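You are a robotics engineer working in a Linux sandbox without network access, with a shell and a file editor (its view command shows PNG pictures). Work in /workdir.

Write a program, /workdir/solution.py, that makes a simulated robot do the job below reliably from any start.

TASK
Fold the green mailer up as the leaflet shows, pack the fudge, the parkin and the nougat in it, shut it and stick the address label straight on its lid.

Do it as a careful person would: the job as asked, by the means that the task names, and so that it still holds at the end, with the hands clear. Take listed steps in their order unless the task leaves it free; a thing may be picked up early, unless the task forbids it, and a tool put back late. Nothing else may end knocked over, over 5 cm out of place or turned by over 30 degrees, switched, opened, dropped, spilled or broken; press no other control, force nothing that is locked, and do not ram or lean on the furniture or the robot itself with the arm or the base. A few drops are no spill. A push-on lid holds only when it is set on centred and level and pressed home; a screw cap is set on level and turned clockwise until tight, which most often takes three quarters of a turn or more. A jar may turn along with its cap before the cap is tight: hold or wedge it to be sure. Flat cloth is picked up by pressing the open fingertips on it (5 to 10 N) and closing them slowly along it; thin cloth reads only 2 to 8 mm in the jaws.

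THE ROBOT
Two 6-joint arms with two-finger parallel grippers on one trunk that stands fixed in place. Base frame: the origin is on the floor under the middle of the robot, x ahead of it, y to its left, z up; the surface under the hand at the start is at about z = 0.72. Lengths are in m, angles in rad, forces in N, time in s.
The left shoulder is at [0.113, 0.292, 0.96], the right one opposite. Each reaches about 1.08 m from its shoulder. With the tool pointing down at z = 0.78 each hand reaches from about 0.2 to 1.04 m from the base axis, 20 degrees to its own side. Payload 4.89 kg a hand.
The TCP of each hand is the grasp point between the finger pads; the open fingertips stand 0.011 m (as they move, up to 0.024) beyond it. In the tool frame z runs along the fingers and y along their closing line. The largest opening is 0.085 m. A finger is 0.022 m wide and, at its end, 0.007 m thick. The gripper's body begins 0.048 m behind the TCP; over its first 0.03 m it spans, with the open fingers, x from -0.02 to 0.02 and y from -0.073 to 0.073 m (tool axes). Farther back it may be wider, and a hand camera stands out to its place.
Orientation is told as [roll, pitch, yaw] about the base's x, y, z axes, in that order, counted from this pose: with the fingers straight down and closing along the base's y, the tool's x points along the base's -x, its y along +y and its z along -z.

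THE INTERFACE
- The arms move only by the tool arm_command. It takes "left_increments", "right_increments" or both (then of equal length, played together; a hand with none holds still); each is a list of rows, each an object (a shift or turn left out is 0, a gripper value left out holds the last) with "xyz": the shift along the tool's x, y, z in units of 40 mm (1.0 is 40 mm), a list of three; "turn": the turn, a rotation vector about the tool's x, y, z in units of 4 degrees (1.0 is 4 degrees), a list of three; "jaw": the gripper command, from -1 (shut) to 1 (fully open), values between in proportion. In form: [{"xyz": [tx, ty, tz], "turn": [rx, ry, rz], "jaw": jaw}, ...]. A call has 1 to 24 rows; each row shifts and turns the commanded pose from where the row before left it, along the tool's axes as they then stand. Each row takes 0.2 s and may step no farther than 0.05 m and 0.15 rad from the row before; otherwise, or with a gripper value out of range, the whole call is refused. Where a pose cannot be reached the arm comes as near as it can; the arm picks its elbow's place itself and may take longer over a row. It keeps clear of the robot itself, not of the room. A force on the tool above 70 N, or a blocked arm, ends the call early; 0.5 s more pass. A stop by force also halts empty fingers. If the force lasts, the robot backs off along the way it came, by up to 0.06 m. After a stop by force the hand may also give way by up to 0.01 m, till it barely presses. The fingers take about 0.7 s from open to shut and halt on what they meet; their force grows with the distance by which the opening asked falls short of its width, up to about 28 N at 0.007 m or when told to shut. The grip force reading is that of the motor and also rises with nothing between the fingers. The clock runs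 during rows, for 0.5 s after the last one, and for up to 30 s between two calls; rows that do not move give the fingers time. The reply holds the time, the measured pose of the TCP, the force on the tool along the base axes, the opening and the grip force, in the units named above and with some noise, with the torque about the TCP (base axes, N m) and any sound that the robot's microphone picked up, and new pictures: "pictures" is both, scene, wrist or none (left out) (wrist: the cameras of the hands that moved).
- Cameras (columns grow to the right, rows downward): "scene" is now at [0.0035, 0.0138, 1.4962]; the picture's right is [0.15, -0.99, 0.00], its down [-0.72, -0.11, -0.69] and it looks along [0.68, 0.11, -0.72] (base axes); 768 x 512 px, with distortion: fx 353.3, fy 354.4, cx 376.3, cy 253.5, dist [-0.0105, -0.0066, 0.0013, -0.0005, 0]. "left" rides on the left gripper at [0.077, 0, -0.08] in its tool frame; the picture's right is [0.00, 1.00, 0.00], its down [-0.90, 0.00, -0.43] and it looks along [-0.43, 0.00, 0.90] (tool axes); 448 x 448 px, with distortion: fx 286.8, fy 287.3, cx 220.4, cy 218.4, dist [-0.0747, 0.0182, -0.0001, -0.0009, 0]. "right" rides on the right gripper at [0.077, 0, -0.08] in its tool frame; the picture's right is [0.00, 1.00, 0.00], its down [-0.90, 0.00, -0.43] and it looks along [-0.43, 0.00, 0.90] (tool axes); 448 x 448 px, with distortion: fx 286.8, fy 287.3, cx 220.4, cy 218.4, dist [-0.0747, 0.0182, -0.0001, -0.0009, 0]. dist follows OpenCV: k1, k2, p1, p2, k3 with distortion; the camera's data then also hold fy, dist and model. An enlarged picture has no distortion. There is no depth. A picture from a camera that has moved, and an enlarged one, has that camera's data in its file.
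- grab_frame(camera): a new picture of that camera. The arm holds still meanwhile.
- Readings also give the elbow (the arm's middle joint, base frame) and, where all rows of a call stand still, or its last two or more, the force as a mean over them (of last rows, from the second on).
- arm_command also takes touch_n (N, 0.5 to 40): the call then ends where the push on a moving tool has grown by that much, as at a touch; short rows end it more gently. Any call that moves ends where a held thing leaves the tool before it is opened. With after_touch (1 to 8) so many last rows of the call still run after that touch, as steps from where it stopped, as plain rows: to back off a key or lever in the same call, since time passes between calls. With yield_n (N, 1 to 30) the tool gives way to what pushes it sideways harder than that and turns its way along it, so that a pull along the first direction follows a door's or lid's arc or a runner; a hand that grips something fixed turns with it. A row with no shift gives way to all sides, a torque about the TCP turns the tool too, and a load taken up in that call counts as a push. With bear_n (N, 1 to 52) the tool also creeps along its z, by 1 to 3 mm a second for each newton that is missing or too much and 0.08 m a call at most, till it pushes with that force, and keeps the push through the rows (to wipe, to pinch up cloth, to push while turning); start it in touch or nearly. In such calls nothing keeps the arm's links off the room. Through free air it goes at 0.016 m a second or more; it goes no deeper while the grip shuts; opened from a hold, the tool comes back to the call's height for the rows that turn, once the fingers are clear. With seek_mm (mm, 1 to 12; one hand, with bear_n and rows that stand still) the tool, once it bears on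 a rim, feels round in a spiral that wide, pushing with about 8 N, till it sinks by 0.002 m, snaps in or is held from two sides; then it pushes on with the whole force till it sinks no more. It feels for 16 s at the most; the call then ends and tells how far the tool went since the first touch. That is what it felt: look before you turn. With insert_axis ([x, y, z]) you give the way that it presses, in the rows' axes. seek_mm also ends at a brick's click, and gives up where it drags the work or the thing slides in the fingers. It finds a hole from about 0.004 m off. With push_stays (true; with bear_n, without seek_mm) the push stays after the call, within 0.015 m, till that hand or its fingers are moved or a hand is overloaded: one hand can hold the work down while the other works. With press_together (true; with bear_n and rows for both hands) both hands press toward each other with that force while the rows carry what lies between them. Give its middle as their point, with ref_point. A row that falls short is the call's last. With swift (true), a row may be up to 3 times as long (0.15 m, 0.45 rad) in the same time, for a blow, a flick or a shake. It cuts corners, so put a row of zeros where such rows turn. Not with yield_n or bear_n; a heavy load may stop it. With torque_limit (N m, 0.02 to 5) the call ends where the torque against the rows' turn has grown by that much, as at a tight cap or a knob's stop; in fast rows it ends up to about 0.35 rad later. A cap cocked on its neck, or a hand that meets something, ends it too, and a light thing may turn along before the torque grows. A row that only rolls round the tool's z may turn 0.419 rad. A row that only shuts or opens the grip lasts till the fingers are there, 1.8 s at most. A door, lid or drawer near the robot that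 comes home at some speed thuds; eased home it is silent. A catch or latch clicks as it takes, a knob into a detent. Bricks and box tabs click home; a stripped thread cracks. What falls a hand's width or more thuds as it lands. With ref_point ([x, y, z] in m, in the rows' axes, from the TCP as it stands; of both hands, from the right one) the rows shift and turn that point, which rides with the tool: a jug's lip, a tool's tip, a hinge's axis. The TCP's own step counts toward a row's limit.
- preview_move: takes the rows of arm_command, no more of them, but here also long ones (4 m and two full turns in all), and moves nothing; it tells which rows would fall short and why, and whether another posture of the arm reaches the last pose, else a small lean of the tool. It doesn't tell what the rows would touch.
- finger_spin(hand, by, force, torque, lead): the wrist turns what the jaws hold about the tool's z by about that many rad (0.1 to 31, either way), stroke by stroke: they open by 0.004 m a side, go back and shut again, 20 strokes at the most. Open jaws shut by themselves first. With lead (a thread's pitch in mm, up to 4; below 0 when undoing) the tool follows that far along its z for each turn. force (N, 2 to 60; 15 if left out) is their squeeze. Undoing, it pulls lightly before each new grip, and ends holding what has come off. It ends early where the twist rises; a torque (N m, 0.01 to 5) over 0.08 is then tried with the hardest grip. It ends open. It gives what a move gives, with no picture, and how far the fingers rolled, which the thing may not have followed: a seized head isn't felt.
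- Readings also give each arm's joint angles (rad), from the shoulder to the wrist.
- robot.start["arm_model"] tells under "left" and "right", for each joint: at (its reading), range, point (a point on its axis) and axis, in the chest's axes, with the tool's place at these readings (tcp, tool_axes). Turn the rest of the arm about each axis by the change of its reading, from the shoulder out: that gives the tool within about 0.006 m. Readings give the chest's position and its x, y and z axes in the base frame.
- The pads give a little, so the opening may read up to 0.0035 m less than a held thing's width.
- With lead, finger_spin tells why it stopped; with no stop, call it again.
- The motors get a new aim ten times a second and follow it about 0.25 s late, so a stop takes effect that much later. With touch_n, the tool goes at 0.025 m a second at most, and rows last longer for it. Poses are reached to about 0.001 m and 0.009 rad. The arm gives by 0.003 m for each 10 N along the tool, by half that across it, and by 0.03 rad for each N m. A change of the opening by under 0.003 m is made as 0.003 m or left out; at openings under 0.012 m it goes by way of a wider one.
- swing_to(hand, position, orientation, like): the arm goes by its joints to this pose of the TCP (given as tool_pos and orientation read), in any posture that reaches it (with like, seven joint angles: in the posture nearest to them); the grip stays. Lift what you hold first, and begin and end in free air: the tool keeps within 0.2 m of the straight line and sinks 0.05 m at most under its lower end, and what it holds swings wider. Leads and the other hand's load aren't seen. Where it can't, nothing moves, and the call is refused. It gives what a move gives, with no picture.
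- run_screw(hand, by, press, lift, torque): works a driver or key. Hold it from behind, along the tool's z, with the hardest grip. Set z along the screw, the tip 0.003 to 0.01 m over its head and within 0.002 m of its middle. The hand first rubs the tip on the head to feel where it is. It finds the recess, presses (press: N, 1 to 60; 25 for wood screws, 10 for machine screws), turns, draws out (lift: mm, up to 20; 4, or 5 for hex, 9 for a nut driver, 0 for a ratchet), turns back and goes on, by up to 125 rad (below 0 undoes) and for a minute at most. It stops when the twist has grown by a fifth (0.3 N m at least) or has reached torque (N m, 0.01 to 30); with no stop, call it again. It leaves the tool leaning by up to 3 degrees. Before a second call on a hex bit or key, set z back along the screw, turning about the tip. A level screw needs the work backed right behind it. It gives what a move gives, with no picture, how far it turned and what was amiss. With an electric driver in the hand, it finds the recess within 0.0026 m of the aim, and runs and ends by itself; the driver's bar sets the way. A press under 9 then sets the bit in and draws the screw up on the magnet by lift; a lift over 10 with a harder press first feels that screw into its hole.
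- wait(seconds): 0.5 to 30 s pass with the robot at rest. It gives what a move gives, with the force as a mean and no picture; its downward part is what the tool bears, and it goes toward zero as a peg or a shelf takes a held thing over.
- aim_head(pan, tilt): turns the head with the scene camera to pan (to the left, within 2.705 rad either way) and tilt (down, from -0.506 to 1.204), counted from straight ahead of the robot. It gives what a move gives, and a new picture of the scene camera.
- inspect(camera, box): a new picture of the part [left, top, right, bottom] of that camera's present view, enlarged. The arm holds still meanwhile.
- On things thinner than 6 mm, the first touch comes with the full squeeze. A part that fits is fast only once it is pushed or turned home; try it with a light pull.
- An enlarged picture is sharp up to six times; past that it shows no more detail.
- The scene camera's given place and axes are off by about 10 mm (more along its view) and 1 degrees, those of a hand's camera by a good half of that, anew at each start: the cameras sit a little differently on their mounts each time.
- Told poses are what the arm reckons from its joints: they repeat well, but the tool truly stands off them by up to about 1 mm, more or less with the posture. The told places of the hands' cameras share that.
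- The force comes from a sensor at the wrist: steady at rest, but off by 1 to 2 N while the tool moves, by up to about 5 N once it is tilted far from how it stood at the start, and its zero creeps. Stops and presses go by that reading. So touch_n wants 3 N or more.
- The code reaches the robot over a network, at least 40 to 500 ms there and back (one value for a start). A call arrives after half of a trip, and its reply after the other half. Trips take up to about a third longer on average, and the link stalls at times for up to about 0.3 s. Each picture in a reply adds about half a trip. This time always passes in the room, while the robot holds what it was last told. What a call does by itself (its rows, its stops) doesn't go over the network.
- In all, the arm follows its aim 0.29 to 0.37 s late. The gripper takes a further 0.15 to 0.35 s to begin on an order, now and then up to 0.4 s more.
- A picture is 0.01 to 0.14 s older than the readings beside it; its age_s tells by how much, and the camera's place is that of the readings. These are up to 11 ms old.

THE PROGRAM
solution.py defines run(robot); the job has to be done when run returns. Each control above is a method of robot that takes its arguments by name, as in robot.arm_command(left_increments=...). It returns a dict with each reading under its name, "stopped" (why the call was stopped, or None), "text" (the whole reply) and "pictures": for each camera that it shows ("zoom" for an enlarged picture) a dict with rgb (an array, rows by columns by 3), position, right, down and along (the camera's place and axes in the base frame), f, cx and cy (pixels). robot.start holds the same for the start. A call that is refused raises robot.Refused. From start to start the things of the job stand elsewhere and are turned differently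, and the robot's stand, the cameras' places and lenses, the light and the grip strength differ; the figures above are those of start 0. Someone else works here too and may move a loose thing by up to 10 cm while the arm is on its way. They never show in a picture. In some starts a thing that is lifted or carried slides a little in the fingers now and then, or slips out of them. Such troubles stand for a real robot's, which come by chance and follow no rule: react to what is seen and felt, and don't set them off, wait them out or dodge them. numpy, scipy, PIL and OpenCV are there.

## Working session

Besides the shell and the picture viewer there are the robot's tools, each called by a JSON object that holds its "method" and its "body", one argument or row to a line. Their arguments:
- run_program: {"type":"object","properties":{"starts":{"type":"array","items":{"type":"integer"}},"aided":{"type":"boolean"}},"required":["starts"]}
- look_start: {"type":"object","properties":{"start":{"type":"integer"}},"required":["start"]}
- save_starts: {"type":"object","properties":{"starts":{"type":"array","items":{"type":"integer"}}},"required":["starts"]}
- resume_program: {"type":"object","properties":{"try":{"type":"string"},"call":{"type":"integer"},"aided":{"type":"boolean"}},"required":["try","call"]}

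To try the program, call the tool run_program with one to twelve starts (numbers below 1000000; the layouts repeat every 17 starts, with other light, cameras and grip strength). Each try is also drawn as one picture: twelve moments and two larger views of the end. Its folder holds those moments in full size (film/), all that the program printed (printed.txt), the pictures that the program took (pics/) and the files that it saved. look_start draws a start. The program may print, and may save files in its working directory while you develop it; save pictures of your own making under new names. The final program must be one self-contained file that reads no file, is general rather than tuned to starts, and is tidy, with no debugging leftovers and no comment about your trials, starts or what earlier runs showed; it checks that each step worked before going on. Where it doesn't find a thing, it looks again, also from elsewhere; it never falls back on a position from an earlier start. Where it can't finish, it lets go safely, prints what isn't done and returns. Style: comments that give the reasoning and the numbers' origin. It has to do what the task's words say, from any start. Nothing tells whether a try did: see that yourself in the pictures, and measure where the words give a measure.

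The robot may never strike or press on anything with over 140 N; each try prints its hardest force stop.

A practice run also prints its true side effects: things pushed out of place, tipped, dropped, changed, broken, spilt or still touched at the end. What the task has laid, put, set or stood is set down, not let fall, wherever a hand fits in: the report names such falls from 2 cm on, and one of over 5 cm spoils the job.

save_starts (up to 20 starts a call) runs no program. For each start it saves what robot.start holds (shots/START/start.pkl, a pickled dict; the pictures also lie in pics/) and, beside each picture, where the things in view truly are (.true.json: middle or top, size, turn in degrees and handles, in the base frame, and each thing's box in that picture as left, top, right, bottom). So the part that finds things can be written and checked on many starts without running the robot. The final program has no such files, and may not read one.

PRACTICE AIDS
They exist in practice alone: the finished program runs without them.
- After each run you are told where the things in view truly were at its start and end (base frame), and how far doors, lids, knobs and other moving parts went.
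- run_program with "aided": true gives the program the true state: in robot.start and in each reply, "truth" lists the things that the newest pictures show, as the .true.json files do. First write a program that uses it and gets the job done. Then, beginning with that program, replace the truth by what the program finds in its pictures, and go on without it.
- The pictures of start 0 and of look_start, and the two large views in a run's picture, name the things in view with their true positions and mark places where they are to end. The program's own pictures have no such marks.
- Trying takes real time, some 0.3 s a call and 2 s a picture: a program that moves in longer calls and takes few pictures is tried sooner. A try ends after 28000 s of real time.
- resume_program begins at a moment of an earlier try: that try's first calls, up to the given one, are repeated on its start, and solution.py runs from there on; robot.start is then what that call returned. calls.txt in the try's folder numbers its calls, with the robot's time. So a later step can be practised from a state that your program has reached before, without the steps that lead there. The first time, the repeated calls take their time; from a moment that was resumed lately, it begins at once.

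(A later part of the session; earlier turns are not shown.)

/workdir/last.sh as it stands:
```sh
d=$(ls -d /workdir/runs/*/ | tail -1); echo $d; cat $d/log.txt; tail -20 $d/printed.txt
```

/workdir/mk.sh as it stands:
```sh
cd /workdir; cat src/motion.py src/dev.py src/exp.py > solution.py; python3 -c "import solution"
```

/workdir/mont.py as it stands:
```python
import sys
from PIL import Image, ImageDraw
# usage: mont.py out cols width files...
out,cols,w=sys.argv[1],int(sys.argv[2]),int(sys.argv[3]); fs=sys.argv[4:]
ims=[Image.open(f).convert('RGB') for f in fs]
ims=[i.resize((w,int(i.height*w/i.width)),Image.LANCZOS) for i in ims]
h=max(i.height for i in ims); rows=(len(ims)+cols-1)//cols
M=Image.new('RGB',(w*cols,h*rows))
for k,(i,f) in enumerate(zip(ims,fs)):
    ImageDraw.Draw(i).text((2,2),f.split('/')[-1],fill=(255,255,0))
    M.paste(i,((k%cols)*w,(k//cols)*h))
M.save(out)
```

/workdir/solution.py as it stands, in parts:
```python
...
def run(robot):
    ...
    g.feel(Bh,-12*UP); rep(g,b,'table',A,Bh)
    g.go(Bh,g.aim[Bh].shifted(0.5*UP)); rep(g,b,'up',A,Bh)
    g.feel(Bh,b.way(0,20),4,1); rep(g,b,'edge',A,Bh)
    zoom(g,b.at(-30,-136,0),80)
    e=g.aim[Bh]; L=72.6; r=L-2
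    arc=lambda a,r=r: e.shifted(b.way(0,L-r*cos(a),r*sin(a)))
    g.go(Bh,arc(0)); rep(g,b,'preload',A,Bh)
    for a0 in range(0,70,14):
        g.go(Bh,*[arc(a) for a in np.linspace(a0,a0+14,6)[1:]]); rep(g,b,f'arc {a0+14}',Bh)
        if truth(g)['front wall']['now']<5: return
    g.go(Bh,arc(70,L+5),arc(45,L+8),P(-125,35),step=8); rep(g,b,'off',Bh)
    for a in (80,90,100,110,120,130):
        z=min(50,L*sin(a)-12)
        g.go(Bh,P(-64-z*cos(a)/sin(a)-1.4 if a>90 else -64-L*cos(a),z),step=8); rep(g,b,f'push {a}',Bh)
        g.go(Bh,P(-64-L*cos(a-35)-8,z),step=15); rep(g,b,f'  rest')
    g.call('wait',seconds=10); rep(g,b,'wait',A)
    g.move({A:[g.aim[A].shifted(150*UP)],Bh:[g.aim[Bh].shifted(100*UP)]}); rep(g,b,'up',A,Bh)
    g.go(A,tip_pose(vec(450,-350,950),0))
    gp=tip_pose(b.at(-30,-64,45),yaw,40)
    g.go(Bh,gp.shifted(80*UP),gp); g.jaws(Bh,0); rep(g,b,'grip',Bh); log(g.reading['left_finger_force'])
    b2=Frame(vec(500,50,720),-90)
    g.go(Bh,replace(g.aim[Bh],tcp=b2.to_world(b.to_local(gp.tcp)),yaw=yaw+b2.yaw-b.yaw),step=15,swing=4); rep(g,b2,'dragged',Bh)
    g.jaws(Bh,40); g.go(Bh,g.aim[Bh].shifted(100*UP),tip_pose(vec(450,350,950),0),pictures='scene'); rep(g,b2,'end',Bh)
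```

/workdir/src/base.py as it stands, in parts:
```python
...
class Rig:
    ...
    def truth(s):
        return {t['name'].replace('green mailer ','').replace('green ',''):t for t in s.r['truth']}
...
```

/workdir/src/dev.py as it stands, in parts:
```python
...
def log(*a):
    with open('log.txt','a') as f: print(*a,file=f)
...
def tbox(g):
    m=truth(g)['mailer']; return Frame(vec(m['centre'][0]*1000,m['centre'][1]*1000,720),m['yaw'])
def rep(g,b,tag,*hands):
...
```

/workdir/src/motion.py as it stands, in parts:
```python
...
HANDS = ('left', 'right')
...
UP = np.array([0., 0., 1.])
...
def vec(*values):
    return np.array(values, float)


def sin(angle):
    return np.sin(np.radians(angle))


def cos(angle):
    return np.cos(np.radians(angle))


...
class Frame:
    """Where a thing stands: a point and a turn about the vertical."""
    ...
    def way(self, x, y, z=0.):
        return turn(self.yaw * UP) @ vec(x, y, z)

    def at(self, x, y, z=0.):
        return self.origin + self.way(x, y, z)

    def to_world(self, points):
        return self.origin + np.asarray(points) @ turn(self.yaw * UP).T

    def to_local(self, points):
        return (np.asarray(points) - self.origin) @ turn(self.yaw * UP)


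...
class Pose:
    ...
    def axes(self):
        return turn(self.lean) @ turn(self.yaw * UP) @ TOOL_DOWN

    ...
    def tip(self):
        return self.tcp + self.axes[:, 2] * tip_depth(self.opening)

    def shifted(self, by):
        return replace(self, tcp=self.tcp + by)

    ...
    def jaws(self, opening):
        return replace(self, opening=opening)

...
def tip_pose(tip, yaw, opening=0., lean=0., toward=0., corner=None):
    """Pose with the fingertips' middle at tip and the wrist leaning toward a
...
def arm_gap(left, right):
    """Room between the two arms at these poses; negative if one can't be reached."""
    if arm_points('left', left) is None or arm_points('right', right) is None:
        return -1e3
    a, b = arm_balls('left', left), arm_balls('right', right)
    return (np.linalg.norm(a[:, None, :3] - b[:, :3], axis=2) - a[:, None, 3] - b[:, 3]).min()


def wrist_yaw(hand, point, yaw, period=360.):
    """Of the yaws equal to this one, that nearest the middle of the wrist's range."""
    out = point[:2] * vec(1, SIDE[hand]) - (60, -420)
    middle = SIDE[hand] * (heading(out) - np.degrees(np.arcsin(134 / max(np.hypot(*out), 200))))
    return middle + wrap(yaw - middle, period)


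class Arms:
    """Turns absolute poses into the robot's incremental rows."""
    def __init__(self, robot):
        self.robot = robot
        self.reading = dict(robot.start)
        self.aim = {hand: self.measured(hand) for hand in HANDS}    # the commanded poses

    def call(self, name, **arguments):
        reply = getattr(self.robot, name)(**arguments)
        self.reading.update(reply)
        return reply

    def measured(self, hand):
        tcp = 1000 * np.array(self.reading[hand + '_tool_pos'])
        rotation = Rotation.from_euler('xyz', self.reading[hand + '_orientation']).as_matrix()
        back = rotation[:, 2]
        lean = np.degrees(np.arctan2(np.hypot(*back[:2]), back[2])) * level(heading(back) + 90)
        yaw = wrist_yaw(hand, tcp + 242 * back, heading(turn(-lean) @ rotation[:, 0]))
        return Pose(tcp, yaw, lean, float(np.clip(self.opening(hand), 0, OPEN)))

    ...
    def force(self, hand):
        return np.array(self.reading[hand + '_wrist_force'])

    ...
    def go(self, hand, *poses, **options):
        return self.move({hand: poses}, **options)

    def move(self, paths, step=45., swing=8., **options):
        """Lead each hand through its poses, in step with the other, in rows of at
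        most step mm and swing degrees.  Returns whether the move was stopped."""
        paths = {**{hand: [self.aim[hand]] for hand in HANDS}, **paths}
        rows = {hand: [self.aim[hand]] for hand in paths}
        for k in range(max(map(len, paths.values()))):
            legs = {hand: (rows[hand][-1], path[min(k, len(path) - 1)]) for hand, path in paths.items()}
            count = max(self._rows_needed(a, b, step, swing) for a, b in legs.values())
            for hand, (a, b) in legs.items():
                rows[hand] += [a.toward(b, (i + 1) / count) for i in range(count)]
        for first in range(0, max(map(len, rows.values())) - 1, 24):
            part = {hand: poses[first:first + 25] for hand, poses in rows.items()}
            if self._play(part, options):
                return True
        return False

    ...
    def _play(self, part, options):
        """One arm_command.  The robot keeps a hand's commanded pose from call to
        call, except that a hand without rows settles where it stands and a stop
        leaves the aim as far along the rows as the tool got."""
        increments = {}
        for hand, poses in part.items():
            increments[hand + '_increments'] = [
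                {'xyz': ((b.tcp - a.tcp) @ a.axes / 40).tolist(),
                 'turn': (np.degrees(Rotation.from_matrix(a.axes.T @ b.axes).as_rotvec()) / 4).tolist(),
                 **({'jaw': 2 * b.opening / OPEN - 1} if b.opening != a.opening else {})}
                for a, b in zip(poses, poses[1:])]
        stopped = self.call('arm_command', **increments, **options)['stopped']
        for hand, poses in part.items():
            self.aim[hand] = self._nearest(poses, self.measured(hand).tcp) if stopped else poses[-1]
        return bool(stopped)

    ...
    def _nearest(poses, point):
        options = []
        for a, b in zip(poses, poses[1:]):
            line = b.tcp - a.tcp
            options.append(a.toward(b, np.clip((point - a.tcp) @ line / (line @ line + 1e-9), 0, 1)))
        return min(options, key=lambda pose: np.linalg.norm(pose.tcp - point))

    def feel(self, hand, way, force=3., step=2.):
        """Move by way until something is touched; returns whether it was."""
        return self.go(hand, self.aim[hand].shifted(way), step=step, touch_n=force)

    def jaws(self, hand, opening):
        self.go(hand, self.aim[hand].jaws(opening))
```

```bash
cd /workdir; ls runs/008_start0/pics runs/008_start0/film; cat runs/008_start0/calls.txt | cut -c1-200; python3 mont.py tmp/a.png 2 640 runs/008_start0/pics/*zoom.png $(ls runs/008_start0/film/*.png | sed -n 9p)
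```

```text
runs/008_start0/film:
00_0s.png
01_0s.png
02_6s.png
03_6s.png
04_6s.png
05_13s.png
06_13s.png
07_13s.png
08_13s.png
09_13s.png
10_18s.png
11_18s.png

runs/008_start0/pics:
000_left.json
000_left.png
000_right.json
000_right.png
000_scene.json
000_scene.png
009_scene.json
009_scene.png
010_zoom.json
010_zoom.png
1 2.9 s arm_command
2 4.6 s arm_command
3 5.9 s arm_command
4 7.9 s arm_command
5 9.1 s arm_command
6 13.1 s arm_command
7 13.4 s grab_frame
8 13.9 s inspect
9 15.4 s arm_command
10 17.4 s arm_command
```

View /workdir/tmp/a.png

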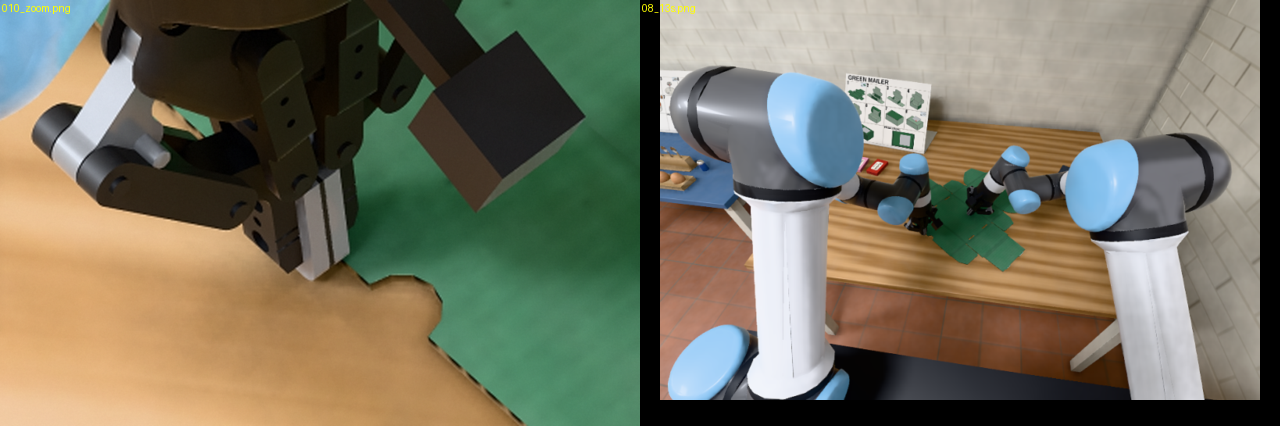

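```bash
cd /workdir
python3 - <<'E'
s=open('src/motion.py').read()
s=s.replace("""        paths = {**{hand: [self.aim[hand]] for hand in HANDS}, **paths}
""","")
a=s.index("        for hand, poses in part.items():\n            self.aim[hand] = self._nearest"); b=s.index("        return bool(stopped)")
s=s[:a]+"""        self.pressing -= set(part)
        for hand in HANDS:
            now = self.measured(hand)
            if hand in part:
                self.aim[hand] = self._nearest(part[hand], now.tcp) if stopped else part[hand][-1]
            elif hand not in self.pressing:
                self.aim[hand] = replace(now, opening=self.aim[hand].opening)
"""+s[b:]
s=s.replace("    # the commanded poses\n","    # the commanded poses\n        self.pressing = set()\n")
s+='''    def press(self, hand, force):
        """Press along the fingers and go on pressing while the other hand works."""
        self.go(hand, *[self.aim[hand]] * 4, bear_n=force, push_stays=True)
        self.pressing.add(hand)
'''
open('src/motion.py','w').write(s)
E
cat > src/exp.py <<'E'
def run(robot):
    g=Arms(robot); b=tbox(g); A,Bh='right','left'
    pin=tip_pose(b.at(20,35,10),wrist_yaw(A,b.origin,b.yaw-90+180),0,25,-90)
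    yaw0=wrist_yaw(Bh,b.origin,b.yaw,180)
    g.move({A:[pin.shifted(100*UP),pin],Bh:[tip_pose(b.at(-30,-155,100),yaw0)]})
    g.feel(A,-12*UP); g.go(A,g.aim[A].shifted(-8*UP))
    g.press(A,20); rep(g,b,'pin',A)
    for yaw,op in ((yaw0,0),(yaw0-90,0),(yaw0,60)):
        def P(y,z): return tip_pose(b.at(-30,y,z),yaw,op,corner=b.way(0,1)).shifted(b.way(0,op+7 if op else 0))
        g.go(Bh,P(-142,20),P(-142,6))
        g.feel(Bh,-12*UP); rep(g,b,f'table {yaw} {op}',Bh) 
        t=g.measured(Bh).tip[2]-720
        for cl in (0.3,0.8,1.3):
            z=t+cl if not op else cl+0.3
            g.go(Bh,P(-142,6),P(-142,z)); rep(g,b,f' cl {cl}',Bh)
            g.feel(Bh,b.way(0,12),4,1); rep(g,b,' edge',Bh)
            e=g.aim[Bh]; L=72.6; r=L-2
            arc=lambda a,r=r: e.shifted(b.way(0,L-r*cos(a),r*sin(a)))
            g.go(Bh,arc(0)); rep(g,b,' preload',Bh)
            g.go(Bh,*[arc(a) for a in np.linspace(0,14,6)[1:]]); rep(g,b,f' arc',Bh)
            g.go(Bh,P(-145,18))
    rep(g,b,'end',A)
E
sh mk.sh
```

```text
(no output)
```

{"method": "run_program", "body": {
  "starts": [0],
  "aided": true
}}

```text
start 0: the program ran to its end; ended at 104 s after 55 calls; force stops 0; side effects: tuck box is still touched; picture: runs/009_start0/film.png
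truly, at the start (base frame, m): green mailer middle [0.65, 0.095, 0.721], turned -128.0 degrees; fudge middle [0.744, 0.534, 0.728], turned 142.0 degrees; green mailer inside top [0.653, 0.093, 0.723], turned -128.0 degrees; parkin middle [0.876, 0.477, 0.728], turned 165.0 degrees; nougat middle [0.885, 0.56, 0.728], turned 175.0 degrees; address label middle [0.806, -0.307, 0.795], turned -115.0 degrees; green mailer right outer wall middle [0.564, -0.016, 0.721], turned to 0.0 degrees (shut 90.0, open 0.0); green mailer right wall top middle [0.54, -0.047, 0.721], turned to 0.0 degrees (shut 90.0, open 0.0); green mailer right inner wall middle [0.516, -0.078, 0.721], turned to 0.0 degrees (shut 90.0, open 0.0); green mailer right back ear middle [0.65, -0.067, 0.721], turned to 0.0 degrees (shut 90.0, open 0.0); green mailer right front ear middle [0.493, 0.054, 0.721], turned to -0.0 degrees (shut 90.0, open 0.0); green mailer back wall middle [0.73, 0.034, 0.721], turned to -0.0 degrees (shut 90.0, open 0.0); green mailer front wall middle [0.571, 0.157, 0.721], turned to 0.0 degrees (shut 90.0, open 0.0); green mailer right lid wing middle [0.735, -0.122, 0.721], turned to 0.0 degrees (shut 90.0, open 0.0); green mailer left front ear middle [0.65, 0.258, 0.721], turned to -0.0 degrees (shut 90.0, open 0.0); green mailer lid middle [0.808, -0.027, 0.721], turned to -0.0 degrees (shut 90.0, open 0.0)
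truly, at the end (base frame, m): green mailer middle [0.653, 0.096, 0.721], turned -128.0 degrees; fudge middle [0.744, 0.534, 0.728], turned 142.0 degrees; green mailer inside top [0.656, 0.093, 0.723], turned -128.0 degrees; parkin middle [0.876, 0.477, 0.728], turned 165.0 degrees; nougat middle [0.885, 0.56, 0.728], turned 175.0 degrees; green mailer front wall middle [0.574, 0.158, 0.722], turned to -0.0 degrees (shut 90.0, open 0.0); green mailer back wall middle [0.732, 0.033, 0.721], turned to 0.0 degrees (shut 90.0, open 0.0); green mailer left front ear middle [0.655, 0.258, 0.722], turned to 0.0 degrees (shut 90.0, open 0.0); green mailer right back ear middle [0.65, -0.067, 0.722], turned to 0.0 degrees (shut 90.0, open 0.0); green mailer right outer wall middle [0.566, -0.014, 0.722], turned to 0.0 degrees (shut 90.0, open 0.0); green mailer right wall top middle [0.541, -0.045, 0.722], turned to -0.0 degrees (shut 90.0, open 0.0); green mailer right front ear middle [0.495, 0.056, 0.722], turned to 0.0 degrees (shut 90.0, open 0.0); green mailer lid middle [0.809, -0.028, 0.721], turned to -0.0 degrees (shut 90.0, open 0.0); green mailer left outer wall middle [0.74, 0.206, 0.722], turned to 0.0 degrees (shut 90.0, open 0.0); green mailer left back ear middle [0.81, 0.135, 0.722], turned to 0.0 degrees (shut 90.0, open 0.0); green mailer right lid wing middle [0.735, -0.122, 0.722], turned to 0.0 degrees (shut 90.0, open 0.0)
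truly, parts that move: green mailer right outer wall turns from 90 (shut) to 0 (open) degrees: 0 at the start, 0 to 0 on the way, 0 at the end; green mailer right wall top turns from 90 (shut) to 0 (open) degrees: 0 at the start, 0 to 0 on the way, -0 at the end; green mailer right inner wall turns from 90 (shut) to 0 (open) degrees: 0 at the start, 0 to 0 on the way, 0 at the end; green mailer right back ear turns from 90 (shut) to 0 (open) degrees: 0 at the start, 0 to 0 on the way, 0 at the end; green mailer right front ear turns from 90 (shut) to 0 (open) degrees: -0 at the start, -0 to -0 on the way, 0 at the end; green mailer back wall turns from 90 (shut) to 0 (open) degrees: -0 at the start, -0 to -0 on the way, 0 at the end; green mailer front wall turns from 90 (shut) to 0 (open) degrees: 0 at the start, 0 to 0.8 on the way, -0 at the end; green mailer right lid wing turns from 90 (shut) to 0 (open) degrees: 0 at the start, 0 to 0 on the way, 0 at the end
```

```bash
cd /workdir; sh last.sh
```

```text
/workdir/runs/009_start0/
[4 8s] pin |r tip=[19.6 34.7 5.6] e=[-0.2 -0.3 6.8] F=[ 6.8 -1.7 19.5] o=0.0 box=[0. 0. 1.],-128.0,0
[6 11s] table 52.00000000000001 0 |l tip=[ -29.1 -149.2 0.5] e=[ 0.9 -0.2 -0. ] F=[ 0. -0.4 0.1] o=0.0 box=[0. 0. 1.],-128.0,0
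[7 12s] cl 0.3 |l tip=[ -29.6 -148.6 0.5] e=[ 0.3 0.3 -0.3] F=[-0.1 0.1 0.1] o=0.0 box=[0. 0. 1.],-128.0,0
[8 15s] edge |l tip=[ -29.7 -142.7 0.6] e=[ 0.3 0. -0.2] F=[-0.1 -1.1 -0.1] o=0.0 box=[0. 0. 1.],-128.0,0
[9 16s] preload |l tip=[ -30. -142.3 0.6] e=[-0. -1.5 -0.2] F=[-1. -4.3 0.3] o=0.0 box=[0. 0. 1.],-128.0,0
[10 18s] arc |l tip=[ -29.5 -138.5 17.8] e=[ 0.4 0.1 -0.1] F=[-0.1 -0.5 -0.3] o=0.0 box=[-1. 1. 1.],-128.0,0
[12 21s] cl 0.8 |l tip=[ -29.7 -148.7 1. ] e=[ 0.3 0.3 -0.3] F=[-0.1 -0.1 0.4] o=0.0 box=[-1. 1. 1.],-128.0,0
[13 24s] edge |l tip=[ -29.9 -142. 1.1] e=[ 0.1 0. -0.2] F=[-0.9 -2. -0.3] o=0.0 box=[-1. 1. 1.],-128.0,0
[14 25s] preload |l tip=[ -29.6 -140.1 2.8] e=[ 0.4 -0.1 1.5] F=[-0.6 -2. 4.2] o=0.0 box=[-1. 1. 1.],-128.0,0
[15 27s] arc |l tip=[ -30.2 -137.6 17.7] e=[-0.3 0.3 -0.7] F=[-0.1 -0.2 -0.2] o=0.0 box=[-1. 1. 1.],-128.0,0
[17 30s] cl 1.3 |l tip=[ -29.7 -148.5 1.7] e=[ 0.2 0.5 -0.1] F=[ 0.1 -0.1 0. ] o=0.0 box=[-1. 1. 1.],-128.0,0
[18 33s] edge |l tip=[ -30. -140.6 2.6] e=[-0. 0. 0.8] F=[1.3 1.5 3.6] o=0.0 box=[-1. 1. 1.],-128.0,0
[19 34s] preload |l tip=[ -29.9 -140. 2.8] e=[ 0.1 -1.3 1. ] F=[-0.3 -2. 2.6] o=0.0 box=[-1. 1. 1.],-128.0,0
[20 36s] arc |l tip=[ -29.5 -137. 18.1] e=[ 0.5 -0.4 -0.8] F=[ 0. -0.4 -0.2] o=0.0 box=[-1. 1. 1.],-128.0,0
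[23 43s] table -37.99999999999999 0 |l tip=[ -29.5 -154.6 0.3] e=[ 0.5 -1.7 -0. ] F=[-0.3 -0.4 0.2] o=0.0 box=[-1. 0. 1.],-128.0,0
[24 44s] cl 0.3 |l tip=[ -29.7 -154.4 0.5] e=[ 0.3 -1.4 -0.1] F=[-0.3 0. 0.4] o=0.0 box=[-1. 0. 1.],-128.0,0
[25 47s] edge |l tip=[ -29.4 -147.1 0.6] e=[ 0.6 0. -0. ] F=[-0.2 -0.2 0. ] o=0.0 box=[-1. 0. 1.],-128.0,0
[26 49s] preload |l tip=[ -29.8 -146.8 0.5] e=[ 0.2 -1.4 -0.1] F=[-0.3 -4.3 0. ] o=0.0 box=[-1. 0. 1.],-128.0,0
[27 51s] arc |l tip=[ -30. -142.9 17.7] e=[-0.1 0.2 0. ] F=[-0.1 0.1 -0.5] o=0.0 box=[-1. 2. 1.],-128.0,0
[29 53s] cl 0.8 |l tip=[ -29.6 -153.2 1. ] e=[ 0.4 -0.2 -0.1] F=[0.1 0.2 0.1] o=0.0 box=[-2. 1. 1.],-128.0,0
[30 56s] edge |l tip=[ -29.3 -146.6 1. ] e=[ 0.6 0. -0.1] F=[-0.4 -0.2 0.3] o=0.0 box=[-2. 1. 1.],-128.0,0
[31 58s] preload |l tip=[ -29.6 -146.3 1.1] e=[ 0.3 -1.6 -0. ] F=[ 0.6 -5.2 0.1] o=0.0 box=[-2. 1. 1.],-128.0,0
[32 60s] arc |l tip=[ -29.6 -141.8 17.6] e=[ 0.3 0.6 -0.6] F=[-0.4 -0. -0.7] o=0.0 box=[-2. 1. 1.],-128.0,0
[34 62s] cl 1.3 |l tip=[ -29.4 -153. 1.3] e=[ 0.5 0. -0.3] F=[-0.1 -0.2 0.2] o=0.0 box=[-2. 1. 1.],-128.0,0
[35 65s] edge |l tip=[ -29.5 -145.8 1.5] e=[ 0.5 0. -0.1] F=[-0.2 -0.4 0.3] o=0.0 box=[-2. 1. 1.],-128.0,0
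[36 66s] preload |l tip=[ -29.6 -145.7 1.6] e=[ 0.3 -1.8 -0. ] F=[ 1. -5.5 0.3] o=0.0 box=[-2. 1. 1.],-128.0,0
[37 69s] arc |l tip=[ -30.2 -140.9 18. ] e=[-0.3 0.8 -0.7] F=[-0.1 -0.2 -0.2] o=0.0 fw=1 box=[-3. 2. 1.],-128.0,0
[40 77s] table 52.00000000000001 60 |l tip=[ -30. -112.1 3.7] e=[ 0. -0. -0.] F=[-0.4 -0.2 0.1] o=60.5 box=[-3. 2. 1.],-128.0,0
[41 78s] cl 0.3 |l tip=[ -29.8 -111.4 2.9] e=[0.2 0.5 2.1] F=[ 0.4 -0.2 5.4] o=60.7 box=[-3. 2. 1.],-128.0,0
[42 81s] edge |l tip=[ -30. -105. 1.5] e=[0.1 0. 0.5] F=[-0.6 -1.9 2.7] o=61.7 box=[-3. 2. 1.],-128.0,0
[43 82s] preload |l tip=[ -30. -104.7 1.5] e=[ 0.1 -1.6 0.4] F=[-0.8 -7.7 2.6] o=61.9 box=[-3. 2. 1.],-128.0,0
   [44]> stopped in row 4 (left hand): the held thing left the tool; the commanded pose is now the measured one
[44 84s] arc |l tip=[ -29.6 -103.8 9.7] e=[ 0.4 -1.2 0.1] F=[0.1 0.2 0. ] o=59.3 box=[-3. 2. 1.],-128.0,0
[46 87s] cl 0.8 |l tip=[ -29.9 -112.5 3. ] e=[ 0.1 -0.5 1.9] F=[1.1 0.1 5.7] o=60.0 box=[-3. 2. 1.],-128.0,0
[47 90s] edge |l tip=[ -30.2 -104.2 3. ] e=[-0.2 0. 1.9] F=[-1.1 -0.6 4.2] o=60.0 box=[-3. 2. 1.],-128.0,0
[48 91s] preload |l tip=[ -30.2 -102.9 3.4] e=[-0.1 -0.6 2.1] F=[-0.1 -2.6 4.7] o=60.5 box=[-3. 2. 1.],-128.0,0
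[49 94s] arc |l tip=[-29.8 -99.9 17.8] e=[ 0.2 0.4 -0.2] F=[-0.4 -0.2 -0.3] o=59.5 box=[-3. 2. 1.],-128.0,0
[51 96s] cl 1.3 |l tip=[ -30.1 -112.2 3.4] e=[-0.1 -0.1 1.8] F=[-0.2 0.1 4.8] o=60.0 box=[-3. 2. 1.],-128.0,0
[52 99s] edge |l tip=[ -29.8 -104. 3.4] e=[0.2 0. 1.9] F=[ 0.6 -1.3 2.9] o=59.5 box=[-3. 2. 1.],-128.0,0
[53 100s] preload |l tip=[ -29.6 -102.7 3.4] e=[ 0.5 -0.7 1.6] F=[-0.5 -3.1 4.8] o=60.5 box=[-3. 2. 1.],-128.0,0
[54 102s] arc |l tip=[-29.7 -99.9 18.4] e=[ 0.3 0. -0.1] F=[-0.2 -0.2 -0.2] o=59.3 box=[-3. 2. 1.],-128.0,0
[55 104s] end |r tip=[18. 36.2 5.6] e=[-1.8 1.1 6.8] F=[ 3.2 1.3 20.2] o=0.0 box=[-3. 2. 1.],-128.0,0
```

```bash
cd /workdir; cat > src/exp.py <<'E'
def run(robot):
    g=Arms(robot); b=tbox(g); A,Bh='right','left'
    pin=tip_pose(b.at(-25,48,8),wrist_yaw(A,b.origin,b.yaw-90+180),0,5,-90)
    yaw=wrist_yaw(Bh,b.origin,b.yaw,180)-90
    g.move({A:[pin.shifted(100*UP),pin],Bh:[tip_pose(b.at(-30,-155,100),yaw)]})
    g.feel(A,-12*UP); g.go(A,g.aim[A].shifted(-10*UP))
    g.press(A,30); rep(g,b,'pin',A)
    def P(y,z): return tip_pose(b.at(-30,y,z),yaw,0,corner=b.way(0,1))
    for pre,steps,rows in ((2,[1,2,3,5,8,14],1),(4,[1,2,3,5,8,14],1),(4,[14],14),(4,[14],5),(6,[14],5)):
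            log('--',pre,steps,rows)
            g.go(Bh,P(-142,6),P(-142,1.2))
            g.feel(Bh,b.way(0,16),4,1); rep(g,b,' edge',Bh)
            e=g.aim[Bh]; L=72.6; r=L-pre
            arc=lambda a,r=r: e.shifted(b.way(0,L-r*cos(a),r*sin(a)))
            g.go(Bh,arc(0)); rep(g,b,' preload',Bh); a0=0
            for a1 in steps:
                g.go(Bh,*[arc(a) for a in np.linspace(a0,a1,rows+1)[1:]]); rep(g,b,f' arc {a1} {truth(g)["front wall"]["now"]}',Bh); a0=a1
            g.go(Bh,P(-145,18))
    rep(g,b,'end',A)
E
sh mk.sh
```

```text
(no output)
```

{"method": "run_program", "body": {
  "starts": [0],
  "aided": true
}}

```text
start 0: the program ran to its end; ended at 65 s after 39 calls; force stops 0; side effects: tuck box is still touched; picture: runs/010_start0/film.png
truly, at the start (base frame, m): green mailer middle [0.65, 0.095, 0.721], turned -128.0 degrees; fudge middle [0.744, 0.534, 0.728], turned 142.0 degrees; green mailer inside top [0.653, 0.093, 0.723], turned -128.0 degrees; parkin middle [0.876, 0.477, 0.728], turned 165.0 degrees; nougat middle [0.885, 0.56, 0.728], turned 175.0 degrees; address label middle [0.806, -0.307, 0.795], turned -115.0 degrees; green mailer right outer wall middle [0.564, -0.016, 0.721], turned to 0.0 degrees (shut 90.0, open 0.0); green mailer right wall top middle [0.54, -0.047, 0.721], turned to 0.0 degrees (shut 90.0, open 0.0); green mailer right inner wall middle [0.516, -0.078, 0.721], turned to 0.0 degrees (shut 90.0, open 0.0); green mailer right back ear middle [0.65, -0.067, 0.721], turned to 0.0 degrees (shut 90.0, open 0.0); green mailer right front ear middle [0.493, 0.054, 0.721], turned to -0.0 degrees (shut 90.0, open 0.0); green mailer back wall middle [0.73, 0.034, 0.721], turned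 to -0.0 degrees (shut 90.0, open 0.0); green mailer front wall middle [0.571, 0.157, 0.721], turned to 0.0 degrees (shut 90.0, open 0.0); green mailer right lid wing middle [0.735, -0.122, 0.721], turned to 0.0 degrees (shut 90.0, open 0.0); green mailer left front ear middle [0.65, 0.258, 0.721], turned to -0.0 degrees (shut 90.0, open 0.0); green mailer lid middle [0.808, -0.027, 0.721], turned to -0.0 degrees (shut 90.0, open 0.0)
truly, at the end (base frame, m): green mailer middle [0.654, 0.095, 0.722], turned -128.0 degrees; fudge middle [0.744, 0.534, 0.728], turned 142.0 degrees; green mailer inside top [0.657, 0.092, 0.723], turned -128.0 degrees; parkin middle [0.876, 0.477, 0.728], turned 165.0 degrees; nougat middle [0.885, 0.56, 0.728], turned 175.0 degrees; green mailer back wall middle [0.734, 0.033, 0.722], turned to 0.0 degrees (shut 90.0, open 0.0); green mailer front wall middle [0.575, 0.156, 0.722], turned to -0.0 degrees (shut 90.0, open 0.0); green mailer left back ear middle [0.811, 0.136, 0.722], turned to 0.0 degrees (shut 90.0, open 0.0); green mailer left front ear middle [0.654, 0.257, 0.722], turned to 0.2 degrees (shut 90.0, open 0.0); green mailer left outer wall middle [0.739, 0.205, 0.722], turned to 0.0 degrees (shut 90.0, open 0.0); green mailer lid middle [0.812, -0.027, 0.722], turned to -0.0 degrees (shut 90.0, open 0.0); green mailer right back ear middle [0.654, -0.068, 0.722], turned to 0.0 degrees (shut 90.0, open 0.0); green mailer left wall top middle [0.764, 0.237, 0.722], turned to -0.1 degrees (shut 90.0, open 0.0); green mailer right outer wall middle [0.569, -0.016, 0.722], turned to 0.0 degrees (shut 90.0, open 0.0); green mailer right front ear middle [0.497, 0.053, 0.722], turned to 0.2 degrees (shut 90.0, open 0.0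); green mailer left inner wall middle [0.788, 0.268, 0.722], turned to -0.0 degrees (shut 90.0, open 0.0)
truly, parts that move: green mailer right outer wall turns from 90 (shut) to 0 (open) degrees: 0 at the start, 0 to 0.2 on the way, 0 at the end; green mailer right wall top turns from 90 (shut) to 0 (open) degrees: 0 at the start, 0 to 0 on the way, 0 at the end; green mailer right inner wall turns from 90 (shut) to 0 (open) degrees: 0 at the start, 0 to 0 on the way, 0 at the end; green mailer right back ear turns from 90 (shut) to 0 (open) degrees: 0 at the start, 0 to 0 on the way, 0 at the end; green mailer right front ear turns from 90 (shut) to 0 (open) degrees: -0 at the start, -0 to 0.2 on the way, 0.2 at the end; green mailer back wall turns from 90 (shut) to 0 (open) degrees: -0 at the start, -0 to 1.5 on the way, 0 at the end; green mailer front wall turns from 90 (shut) to 0 (open) degrees: 0 at the start, 0 to 10.2 on the way, -0 at the end; green mailer right lid wing turns from 90 (shut) to 0 (open) degrees: 0 at the start, 0 to 0 on the way, 0 at the end
```

```bash
cd /workdir; sh last.sh
```

```text
/workdir/runs/010_start0/
[4 8s] pin |r tip=[-25.7 48.2 2.6] e=[-0.7 -0. 9.2] F=[ 9.4 -3.9 29.5] o=0.0 box=[0. 0. 2.],-128.0,0
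-- 2 [1, 2, 3, 5, 8, 14] 1
[6 12s] edge |l tip=[ -30.8 -147.6 1.4] e=[-0.9 0. 0.2] F=[ 0.1 -1.8 0.2] o=0.0 box=[0. 0. 2.],-128.0,0
[7 13s] preload |l tip=[ -30.3 -147.5 1.2] e=[-0.4 -1.8 -0. ] F=[ 0.9 -4.7 0.6] o=0.0 box=[0. 0. 2.],-128.0,0
[8 14s] arc 1 0.7 |l tip=[ -30.3 -147.7 2.1] e=[-0.4 -2. -0.4] F=[ 0.5 -5.3 0. ] o=0.0 fw=1 box=[0. 0. 2.],-128.0,0
[9 16s] arc 2 1.3 |l tip=[ -30.4 -147.6 2.7] e=[-0.4 -2. -1. ] F=[ 0.2 -5.7 -0.5] o=0.0 fw=1 box=[0. 0. 2.],-128.0,0
[10 17s] arc 3 1.8 |l tip=[ -30.6 -147.3 3.6] e=[-0.6 -1.6 -1.3] F=[ 0.8 -5.2 -0.5] o=0.0 fw=2 box=[-1. 1. 2.],-128.0,0
[11 19s] arc 5 1.0 |l tip=[ -30.6 -145.2 6.8] e=[-0.7 0.1 -0.6] F=[-0. -0.1 -0.4] o=0.0 fw=1 box=[-1. 1. 2.],-128.0,0
[12 20s] arc 8 1.0 |l tip=[ -30.8 -145.2 10.3] e=[-0.8 -0.3 -0.8] F=[ 0.3 -0.4 -0.5] o=0.0 fw=1 box=[-1. 1. 2.],-128.0,0
[13 22s] arc 14 1.0 |l tip=[ -30.6 -143.8 17.2] e=[-0.6 -0.4 -1.1] F=[-0.1 0. -0.4] o=0.0 fw=1 box=[-1. 1. 2.],-128.0,0
-- 4 [1, 2, 3, 5, 8, 14] 1
[16 27s] edge |l tip=[ -30.7 -147.4 0.2] e=[-0.8 0. -1. ] F=[ 1.3 -2. 1.5] o=0.0 fw=1 box=[-1. 0. 2.],-128.0,0
[17 28s] preload |l tip=[ -30.8 -146.4 0.5] e=[-0.8 -2.8 -0.7] F=[ -0.2 -10.4 0.6] o=0.0 fw=1 box=[-1. 2. 2.],-128.0,0
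[18 30s] arc 1 1.2 |l tip=[ -31.2 -146.2 1. ] e=[-1.2 -2.6 -1.4] F=[-0.1 -8.5 -0.6] o=0.0 fw=1 box=[-1. 2. 2.],-128.0,0
[19 31s] arc 2 1.7 |l tip=[ -30.8 -146.2 1.7] e=[-0.8 -2.7 -1.9] F=[-0.4 -8.3 -0.9] o=0.0 fw=2 box=[-1. 2. 2.],-128.0,0
[20 32s] arc 3 2.7 |l tip=[ -31.1 -145.8 3.3] e=[-1.1 -2.3 -1.5] F=[-0.7 -7.9 -0.9] o=0.0 fw=3 box=[-1. 2. 2.],-128.0,0
[21 33s] arc 5 3.8 |l tip=[ -31.1 -145.8 5.8] e=[-1.1 -2.4 -1.4] F=[-0.9 -7.7 -1.1] o=0.0 fw=4 box=[-1. 2. 2.],-128.0,0
[22 34s] arc 8 5.4 |l tip=[ -31.1 -145.4 9.1] e=[-1.1 -2.4 -1.7] F=[-1.5 -9.2 -1.3] o=0.0 bw=1 fw=5 box=[-1. 2. 2.],-128.0,1
[23 36s] arc 14 8.6 |l tip=[ -31. -144.8 15.7] e=[-1. -3.2 -2.1] F=[-0.8 -9.5 -1.1] o=0.0 bw=2 fw=9 box=[-1. 2. 3.],-128.0,2
-- 4 [14] 14
[26 41s] edge |l tip=[ -30.4 -146. 1. ] e=[-0.5 0. -0.2] F=[-0. -0.1 0.3] o=0.0 box=[-1. 2. 2.],-128.0,0
[27 42s] preload |l tip=[ -30.6 -145.8 0.6] e=[-0.7 -3.5 -0.6] F=[ -0.4 -12.2 1.3] o=0.0 box=[-2. 2. 2.],-128.0,0
[28 46s] arc 14 8.6 |l tip=[ -30.7 -144. 15.9] e=[-0.8 -3.7 -1.9] F=[ -1.2 -10.8 -1.1] o=0.0 bw=1 fw=9 box=[-2. 2. 3.],-128.0,1
-- 4 [14] 5
[31 52s] edge |l tip=[ -30.5 -145.2 1.4] e=[-0.5 0. 0.2] F=[-0.4 -0.2 -0.3] o=0.0 box=[-2. 2. 2.],-128.0,0
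[32 53s] preload |l tip=[ -31. -145. 0.7] e=[-1. -3.5 -0.5] F=[ -1. -12. 1.3] o=0.0 box=[-2. 2. 2.],-128.0,0
[33 55s] arc 14 9.5 |l tip=[ -30.9 -143.7 16. ] e=[-0.9 -4.1 -1.8] F=[ -1.9 -13.4 -1. ] o=0.0 bw=1 fw=10 box=[-2. 2. 3.],-128.0,1
-- 6 [14] 5
[36 61s] edge |l tip=[ -30.3 -145.2 0.9] e=[-0.3 0. -0.3] F=[-0.1 -0.6 0.1] o=0.0 box=[-2. 2. 2.],-128.0,0
[37 62s] preload |l tip=[ -30.7 -144.9 0.7] e=[-0.7 -5.3 -0.5] F=[ -0.9 -15.8 2.7] o=0.0 box=[-2. 2. 2.],-128.0,0
[38 64s] arc 14 10.2 |l tip=[ -30.4 -142.9 15.1] e=[-0.5 -5.2 -2.2] F=[ -0.2 -15.9 -0.5] o=0.0 fw=10 box=[-2. 4. 2.],-128.0,0
[39 65s] end |r tip=[-27.7 51.6 2.6] e=[-2.4 3.2 9.2] F=[ 3.9 4.7 28.7] o=0.0 box=[-2. 4. 2.],-128.0,0
```

```bash
cd /workdir
python3 - <<'E'
s=open('src/motion.py').read()
a=s.index("    def press(self")
s=s[:a]+'''    def press(self, hand, force):
        """Come down on the work and go on pressing while the other hand works.
        The push is built up straight down (the arm gives 1 mm for 2.5 N), since a
        leaning tool that creeps along its fingers would shove the work aside."""
        if not self.feel(hand, -16 * UP):
            return False
        self.go(hand, self.aim[hand].shifted(-force / 2.5 * UP))
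        along = -self.force(hand) @ self.aim[hand].axes[:, 2]
        self.go(hand, self.aim[hand], bear_n=float(np.clip(along, 1, 50)), push_stays=True)
        self.pressing.add(hand)
        return True
'''
open('src/motion.py','w').write(s)
E
cat > src/exp.py <<'E'
def run(robot):
    g=Arms(robot); b=tbox(g); A,Bh='right','left'
    pin=tip_pose(b.at(-25,30,12),wrist_yaw(A,b.origin,b.yaw-90+180),0,30,-90)
    yaw=wrist_yaw(Bh,b.origin,b.yaw+90)
    def P(y,z): return tip_pose(b.at(-28,y,z),yaw,corner=b.way(0,1))
    log(arm_gap(P(-30,55),pin),pin.yaw,yaw)
    g.move({A:[pin.shifted(100*UP),pin],Bh:[P(-145,100),P(-145,6)]})
    g.press(A,30); rep(g,b,'pin',A)
    g.go(Bh,P(-142,1.2))
    g.feel(Bh,b.way(0,20),4,1); rep(g,b,'edge',A,Bh)
    e=g.aim[Bh]; L=72.6; r=L-4
    arc=lambda a,r=r: e.shifted(b.way(0,L-r*cos(a),r*sin(a)))
    g.go(Bh,arc(0)); rep(g,b,'preload',A,Bh)
    for a0 in range(0,70,14):
        g.go(Bh,*[arc(a) for a in np.linspace(a0,a0+14,5)[1:]]); rep(g,b,f'arc {a0+14}',Bh)
        if truth(g)['front wall']['now']<5: return
    g.go(Bh,arc(70,L+5),arc(45,L+8),P(-125,35),step=8); rep(g,b,'off',Bh)
    for a in (80,90,100,110,120,130):
        z=min(50,L*sin(a)-12)
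        g.go(Bh,P(-64-z*cos(a)/sin(a)-1.4 if a>90 else -64-L*cos(a),z),step=8); rep(g,b,f'push {a}',Bh)
        g.go(Bh,P(-64-L*cos(a-35)-8,z),step=15); rep(g,b,f'  rest')
    g.call('wait',seconds=10); rep(g,b,'wait',A)
    g.move({A:[g.aim[A].shifted(150*UP)],Bh:[g.aim[Bh].shifted(100*UP)]}); rep(g,b,'up',A,Bh)
    g.go(A,tip_pose(vec(450,-350,950),0))
    yaw=wrist_yaw(Bh,b.origin,b.yaw,180)
    gp=tip_pose(b.at(-30,-64,45),yaw,40)
    g.go(Bh,gp.shifted(80*UP),gp); g.jaws(Bh,0); rep(g,b,'grip',Bh); log(g.reading['left_finger_force'])
    b2=Frame(vec(500,50,720),-90)
    g.go(Bh,replace(g.aim[Bh],tcp=b2.to_world(b.to_local(gp.tcp)),yaw=yaw+b2.yaw-b.yaw),step=15,swing=4); rep(g,b2,'dragged',Bh)
    g.jaws(Bh,40); g.go(Bh,g.aim[Bh].shifted(100*UP),tip_pose(vec(450,350,950),0),pictures='scene'); rep(g,b2,'end',Bh)
E
sh mk.sh
```

```text
(no output)
```

{"method": "run_program", "body": {
  "starts": [0],
  "aided": true
}}

```text
start 0: the program ran to its end; ended at 14 s after 8 calls; force stops 0; side effects: tuck box is still touched; picture: runs/011_start0/film.png
truly, at the start (base frame, m): green mailer middle [0.65, 0.095, 0.721], turned -128.0 degrees; fudge middle [0.744, 0.534, 0.728], turned 142.0 degrees; green mailer inside top [0.653, 0.093, 0.723], turned -128.0 degrees; parkin middle [0.876, 0.477, 0.728], turned 165.0 degrees; nougat middle [0.885, 0.56, 0.728], turned 175.0 degrees; address label middle [0.806, -0.307, 0.795], turned -115.0 degrees; green mailer right outer wall middle [0.564, -0.016, 0.721], turned to 0.0 degrees (shut 90.0, open 0.0); green mailer right wall top middle [0.54, -0.047, 0.721], turned to 0.0 degrees (shut 90.0, open 0.0); green mailer right inner wall middle [0.516, -0.078, 0.721], turned to 0.0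 degrees (shut 90.0, open 0.0); green mailer right back ear middle [0.65, -0.067, 0.721], turned to 0.0 degrees (shut 90.0, open 0.0); green mailer right front ear middle [0.493, 0.054, 0.721], turned to -0.0 degrees (shut 90.0, open 0.0); green mailer back wall middle [0.73, 0.034, 0.721], turned to -0.0 degrees (shut 90.0, open 0.0); green mailer front wall middle [0.571, 0.157, 0.721], turned to 0.0 degrees (shut 90.0, open 0.0); green mailer right lid wing middle [0.735, -0.122, 0.721], turned to 0.0 degrees (shut 90.0, open 0.0); green mailer left front ear middle [0.65, 0.258, 0.721], turned to -0.0 degrees (shut 90.0, open 0.0); green mailer lid middle [0.808, -0.027, 0.721], turned to -0.0 degrees (shut 90.0, open 0.0)
truly, at the end (base frame, m): green mailer middle [0.652, 0.094, 0.721], turned -128.0 degrees; fudge middle [0.744, 0.534, 0.728], turned 142.0 degrees; green mailer inside top [0.655, 0.092, 0.723], turned -128.0 degrees; parkin middle [0.876, 0.477, 0.728], turned 165.0 degrees; nougat middle [0.885, 0.56, 0.728], turned 175.0 degrees; green mailer front wall middle [0.573, 0.156, 0.722], turned to 0.1 degrees (shut 90.0, open 0.0); green mailer back wall middle [0.731, 0.033, 0.722], turned to 0.0 degrees (shut 90.0, open 0.0); green mailer left front ear middle [0.652, 0.257, 0.722], turned to 0.0 degrees (shut 90.0, open 0.0); green mailer left back ear middle [0.809, 0.135, 0.722], turned to 0.0 degrees (shut 90.0, open 0.0); green mailer left outer wall middle [0.738, 0.205, 0.722], turned to 0.0 degrees (shut 90.0, open 0.0); green mailer right back ear middle [0.651, -0.068, 0.722], turned to 0.0 degrees (shut 90.0, open 0.0); green mailer right outer wall middle [0.566, -0.016, 0.722], turned to 0.0 degrees (shut 90.0, open 0.0); green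 mailer lid middle [0.809, -0.028, 0.722], turned to -0.0 degrees (shut 90.0, open 0.0); green mailer right front ear middle [0.494, 0.053, 0.722], turned to 0.0 degrees (shut 90.0, open 0.0); green mailer left wall top middle [0.762, 0.236, 0.722], turned to -0.0 degrees (shut 90.0, open 0.0); green mailer left lid wing middle [0.883, 0.066, 0.722], turned to 0.0 degrees (shut 90.0, open 0.0)
truly, parts that move: green mailer right outer wall turns from 90 (shut) to 0 (open) degrees: 0 at the start, 0 to 0 on the way, 0 at the end; green mailer right wall top turns from 90 (shut) to 0 (open) degrees: 0 at the start, 0 to 0 on the way, 0 at the end; green mailer right inner wall turns from 90 (shut) to 0 (open) degrees: 0 at the start, 0 to 0 on the way, 0 at the end; green mailer right back ear turns from 90 (shut) to 0 (open) degrees: 0 at the start, 0 to 0 on the way, 0 at the end; green mailer right front ear turns from 90 (shut) to 0 (open) degrees: -0 at the start, -0 to -0 on the way, 0 at the end; green mailer back wall turns from 90 (shut) to 0 (open) degrees: -0 at the start, -0 to -0 on the way, 0 at the end; green mailer front wall turns from 90 (shut) to 0 (open) degrees: 0 at the start, 0 to 0.1 on the way, 0.1 at the end; green mailer right lid wing turns from 90 (shut) to 0 (open) degrees: 0 at the start, 0 to 0 on the way, 0 at the end
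```

```bash
cd /workdir; sh last.sh
```

```text
/workdir/runs/011_start0/
-5.2617937485070385 -38.0 -37.99999999999999
[4 7s] pin |r tip=[-25.5 30.2 6.1] e=[-0.3 0.1 10.7] F=[ 6.1 -4.7 21.7] o=0.0 box=[0. 0. 1.],-128.0,0
[6 11s] edge |r tip=[-25.6 30.8 6.1] e=[-0.4 0.7 10.7] F=[ 5.5 -3.1 21.9] o=0.0 |l tip=[ -27.2 -147.6 1.7] e=[0.8 0. 0.5] F=[ 0.4 -0.5 0.1] o=0.0 box=[-1. 1. 1.],-128.0,0
[7 12s] preload |r tip=[-25.5 32. 6.1] e=[-0.3 1.9 10.7] F=[ 5.1 -0.2 21.4] o=0.0 |l tip=[ -27.6 -145.9 1.1] e=[ 0.5 -2.1 -0.1] F=[-1. -8. 0.6] o=0.0 box=[-0. 2. 1.],-128.0,0
[8 14s] arc 14 |l tip=[ -28. -141.6 17.6] e=[ 0.1 -0. -0.2] F=[ 0. -0.2 -0.3] o=0.0 box=[-0. 2. 1.],-128.0,0
```

```bash
cd /workdir; cat > src/exp.py <<'E'
def run(robot):
    g=Arms(robot); b=tbox(g); A,Bh='right','left'
    pin=tip_pose(b.at(-40,30,12),wrist_yaw(A,b.origin,b.yaw-90+180),0,12,-90)
    yaw0=wrist_yaw(Bh,b.origin,b.yaw,180)
    g.move({A:[pin.shifted(100*UP),pin],Bh:[tip_pose(b.at(-50,-155,100),yaw0)]})
    g.press(A,50); rep(g,b,'pin',A)
    # tip on top
    g.go(Bh,tip_pose(b.at(-60,-125,8),yaw0-90)); g.feel(Bh,-12*UP); rep(g,b,'top',Bh); g.go(Bh,g.aim[Bh].shifted(-3*UP)); rep(g,b,'top',Bh)
    for i in range(3): g.go(Bh,g.aim[Bh].shifted(b.way(4,0)),step=1); rep(g,b,' slide',Bh)
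    g.go(Bh,g.aim[Bh].shifted(15*UP))
    for yaw,op,lean in ((yaw0-90,0,0),(yaw0,70,5)):
        def P(y,z,x=-50): 
            p=tip_pose(b.at(x,y,z),yaw,op,lean,b.yaw-90,corner=b.way(0,-1 if op else 1))
            return p.shifted(b.way(0,-7 if op else 0))
        g.go(Bh,P(-142,20),P(-142,6))
        g.feel(Bh,-12*UP); rep(g,b,f'table {yaw} {op}',Bh); e0=g.aim[Bh].shifted(0.3*UP)
        g.go(Bh,e0.shifted(4*UP),e0)
        g.feel(Bh,b.way(0,14),4,1); rep(g,b,' edge',Bh)
        g.go(Bh,g.aim[Bh].shifted(b.way(0,3))); rep(g,b,' preload',Bh)
        for i in range(3): g.go(Bh,g.aim[Bh].shifted(b.way(3,0)),step=1); rep(g,b,' slide',Bh)
        g.go(Bh,e0.shifted(2*UP),e0)
        g.feel(Bh,b.way(0,14),4,1); rep(g,b,' edge',Bh)
        e=g.aim[Bh]; L=72.6; r=L-3
        arc=lambda a,r=r: e.shifted(b.way(0,L-r*cos(a),r*sin(a)))
        g.go(Bh,arc(0)); rep(g,b,' preload',Bh)
        for a in range(3,25 if not op else 50,3):
            g.go(Bh,arc(a-1.5),arc(a)); rep(g,b,f' arc {a}',Bh)
            if a>3 and truth(g)['front wall']['now']<2: break
        g.go(Bh,g.aim[Bh].shifted(b.way(0,-15)));rep(g,b,' off')
    rep(g,b,'end',A)
E
sh mk.sh
```

```text
(no output)
```

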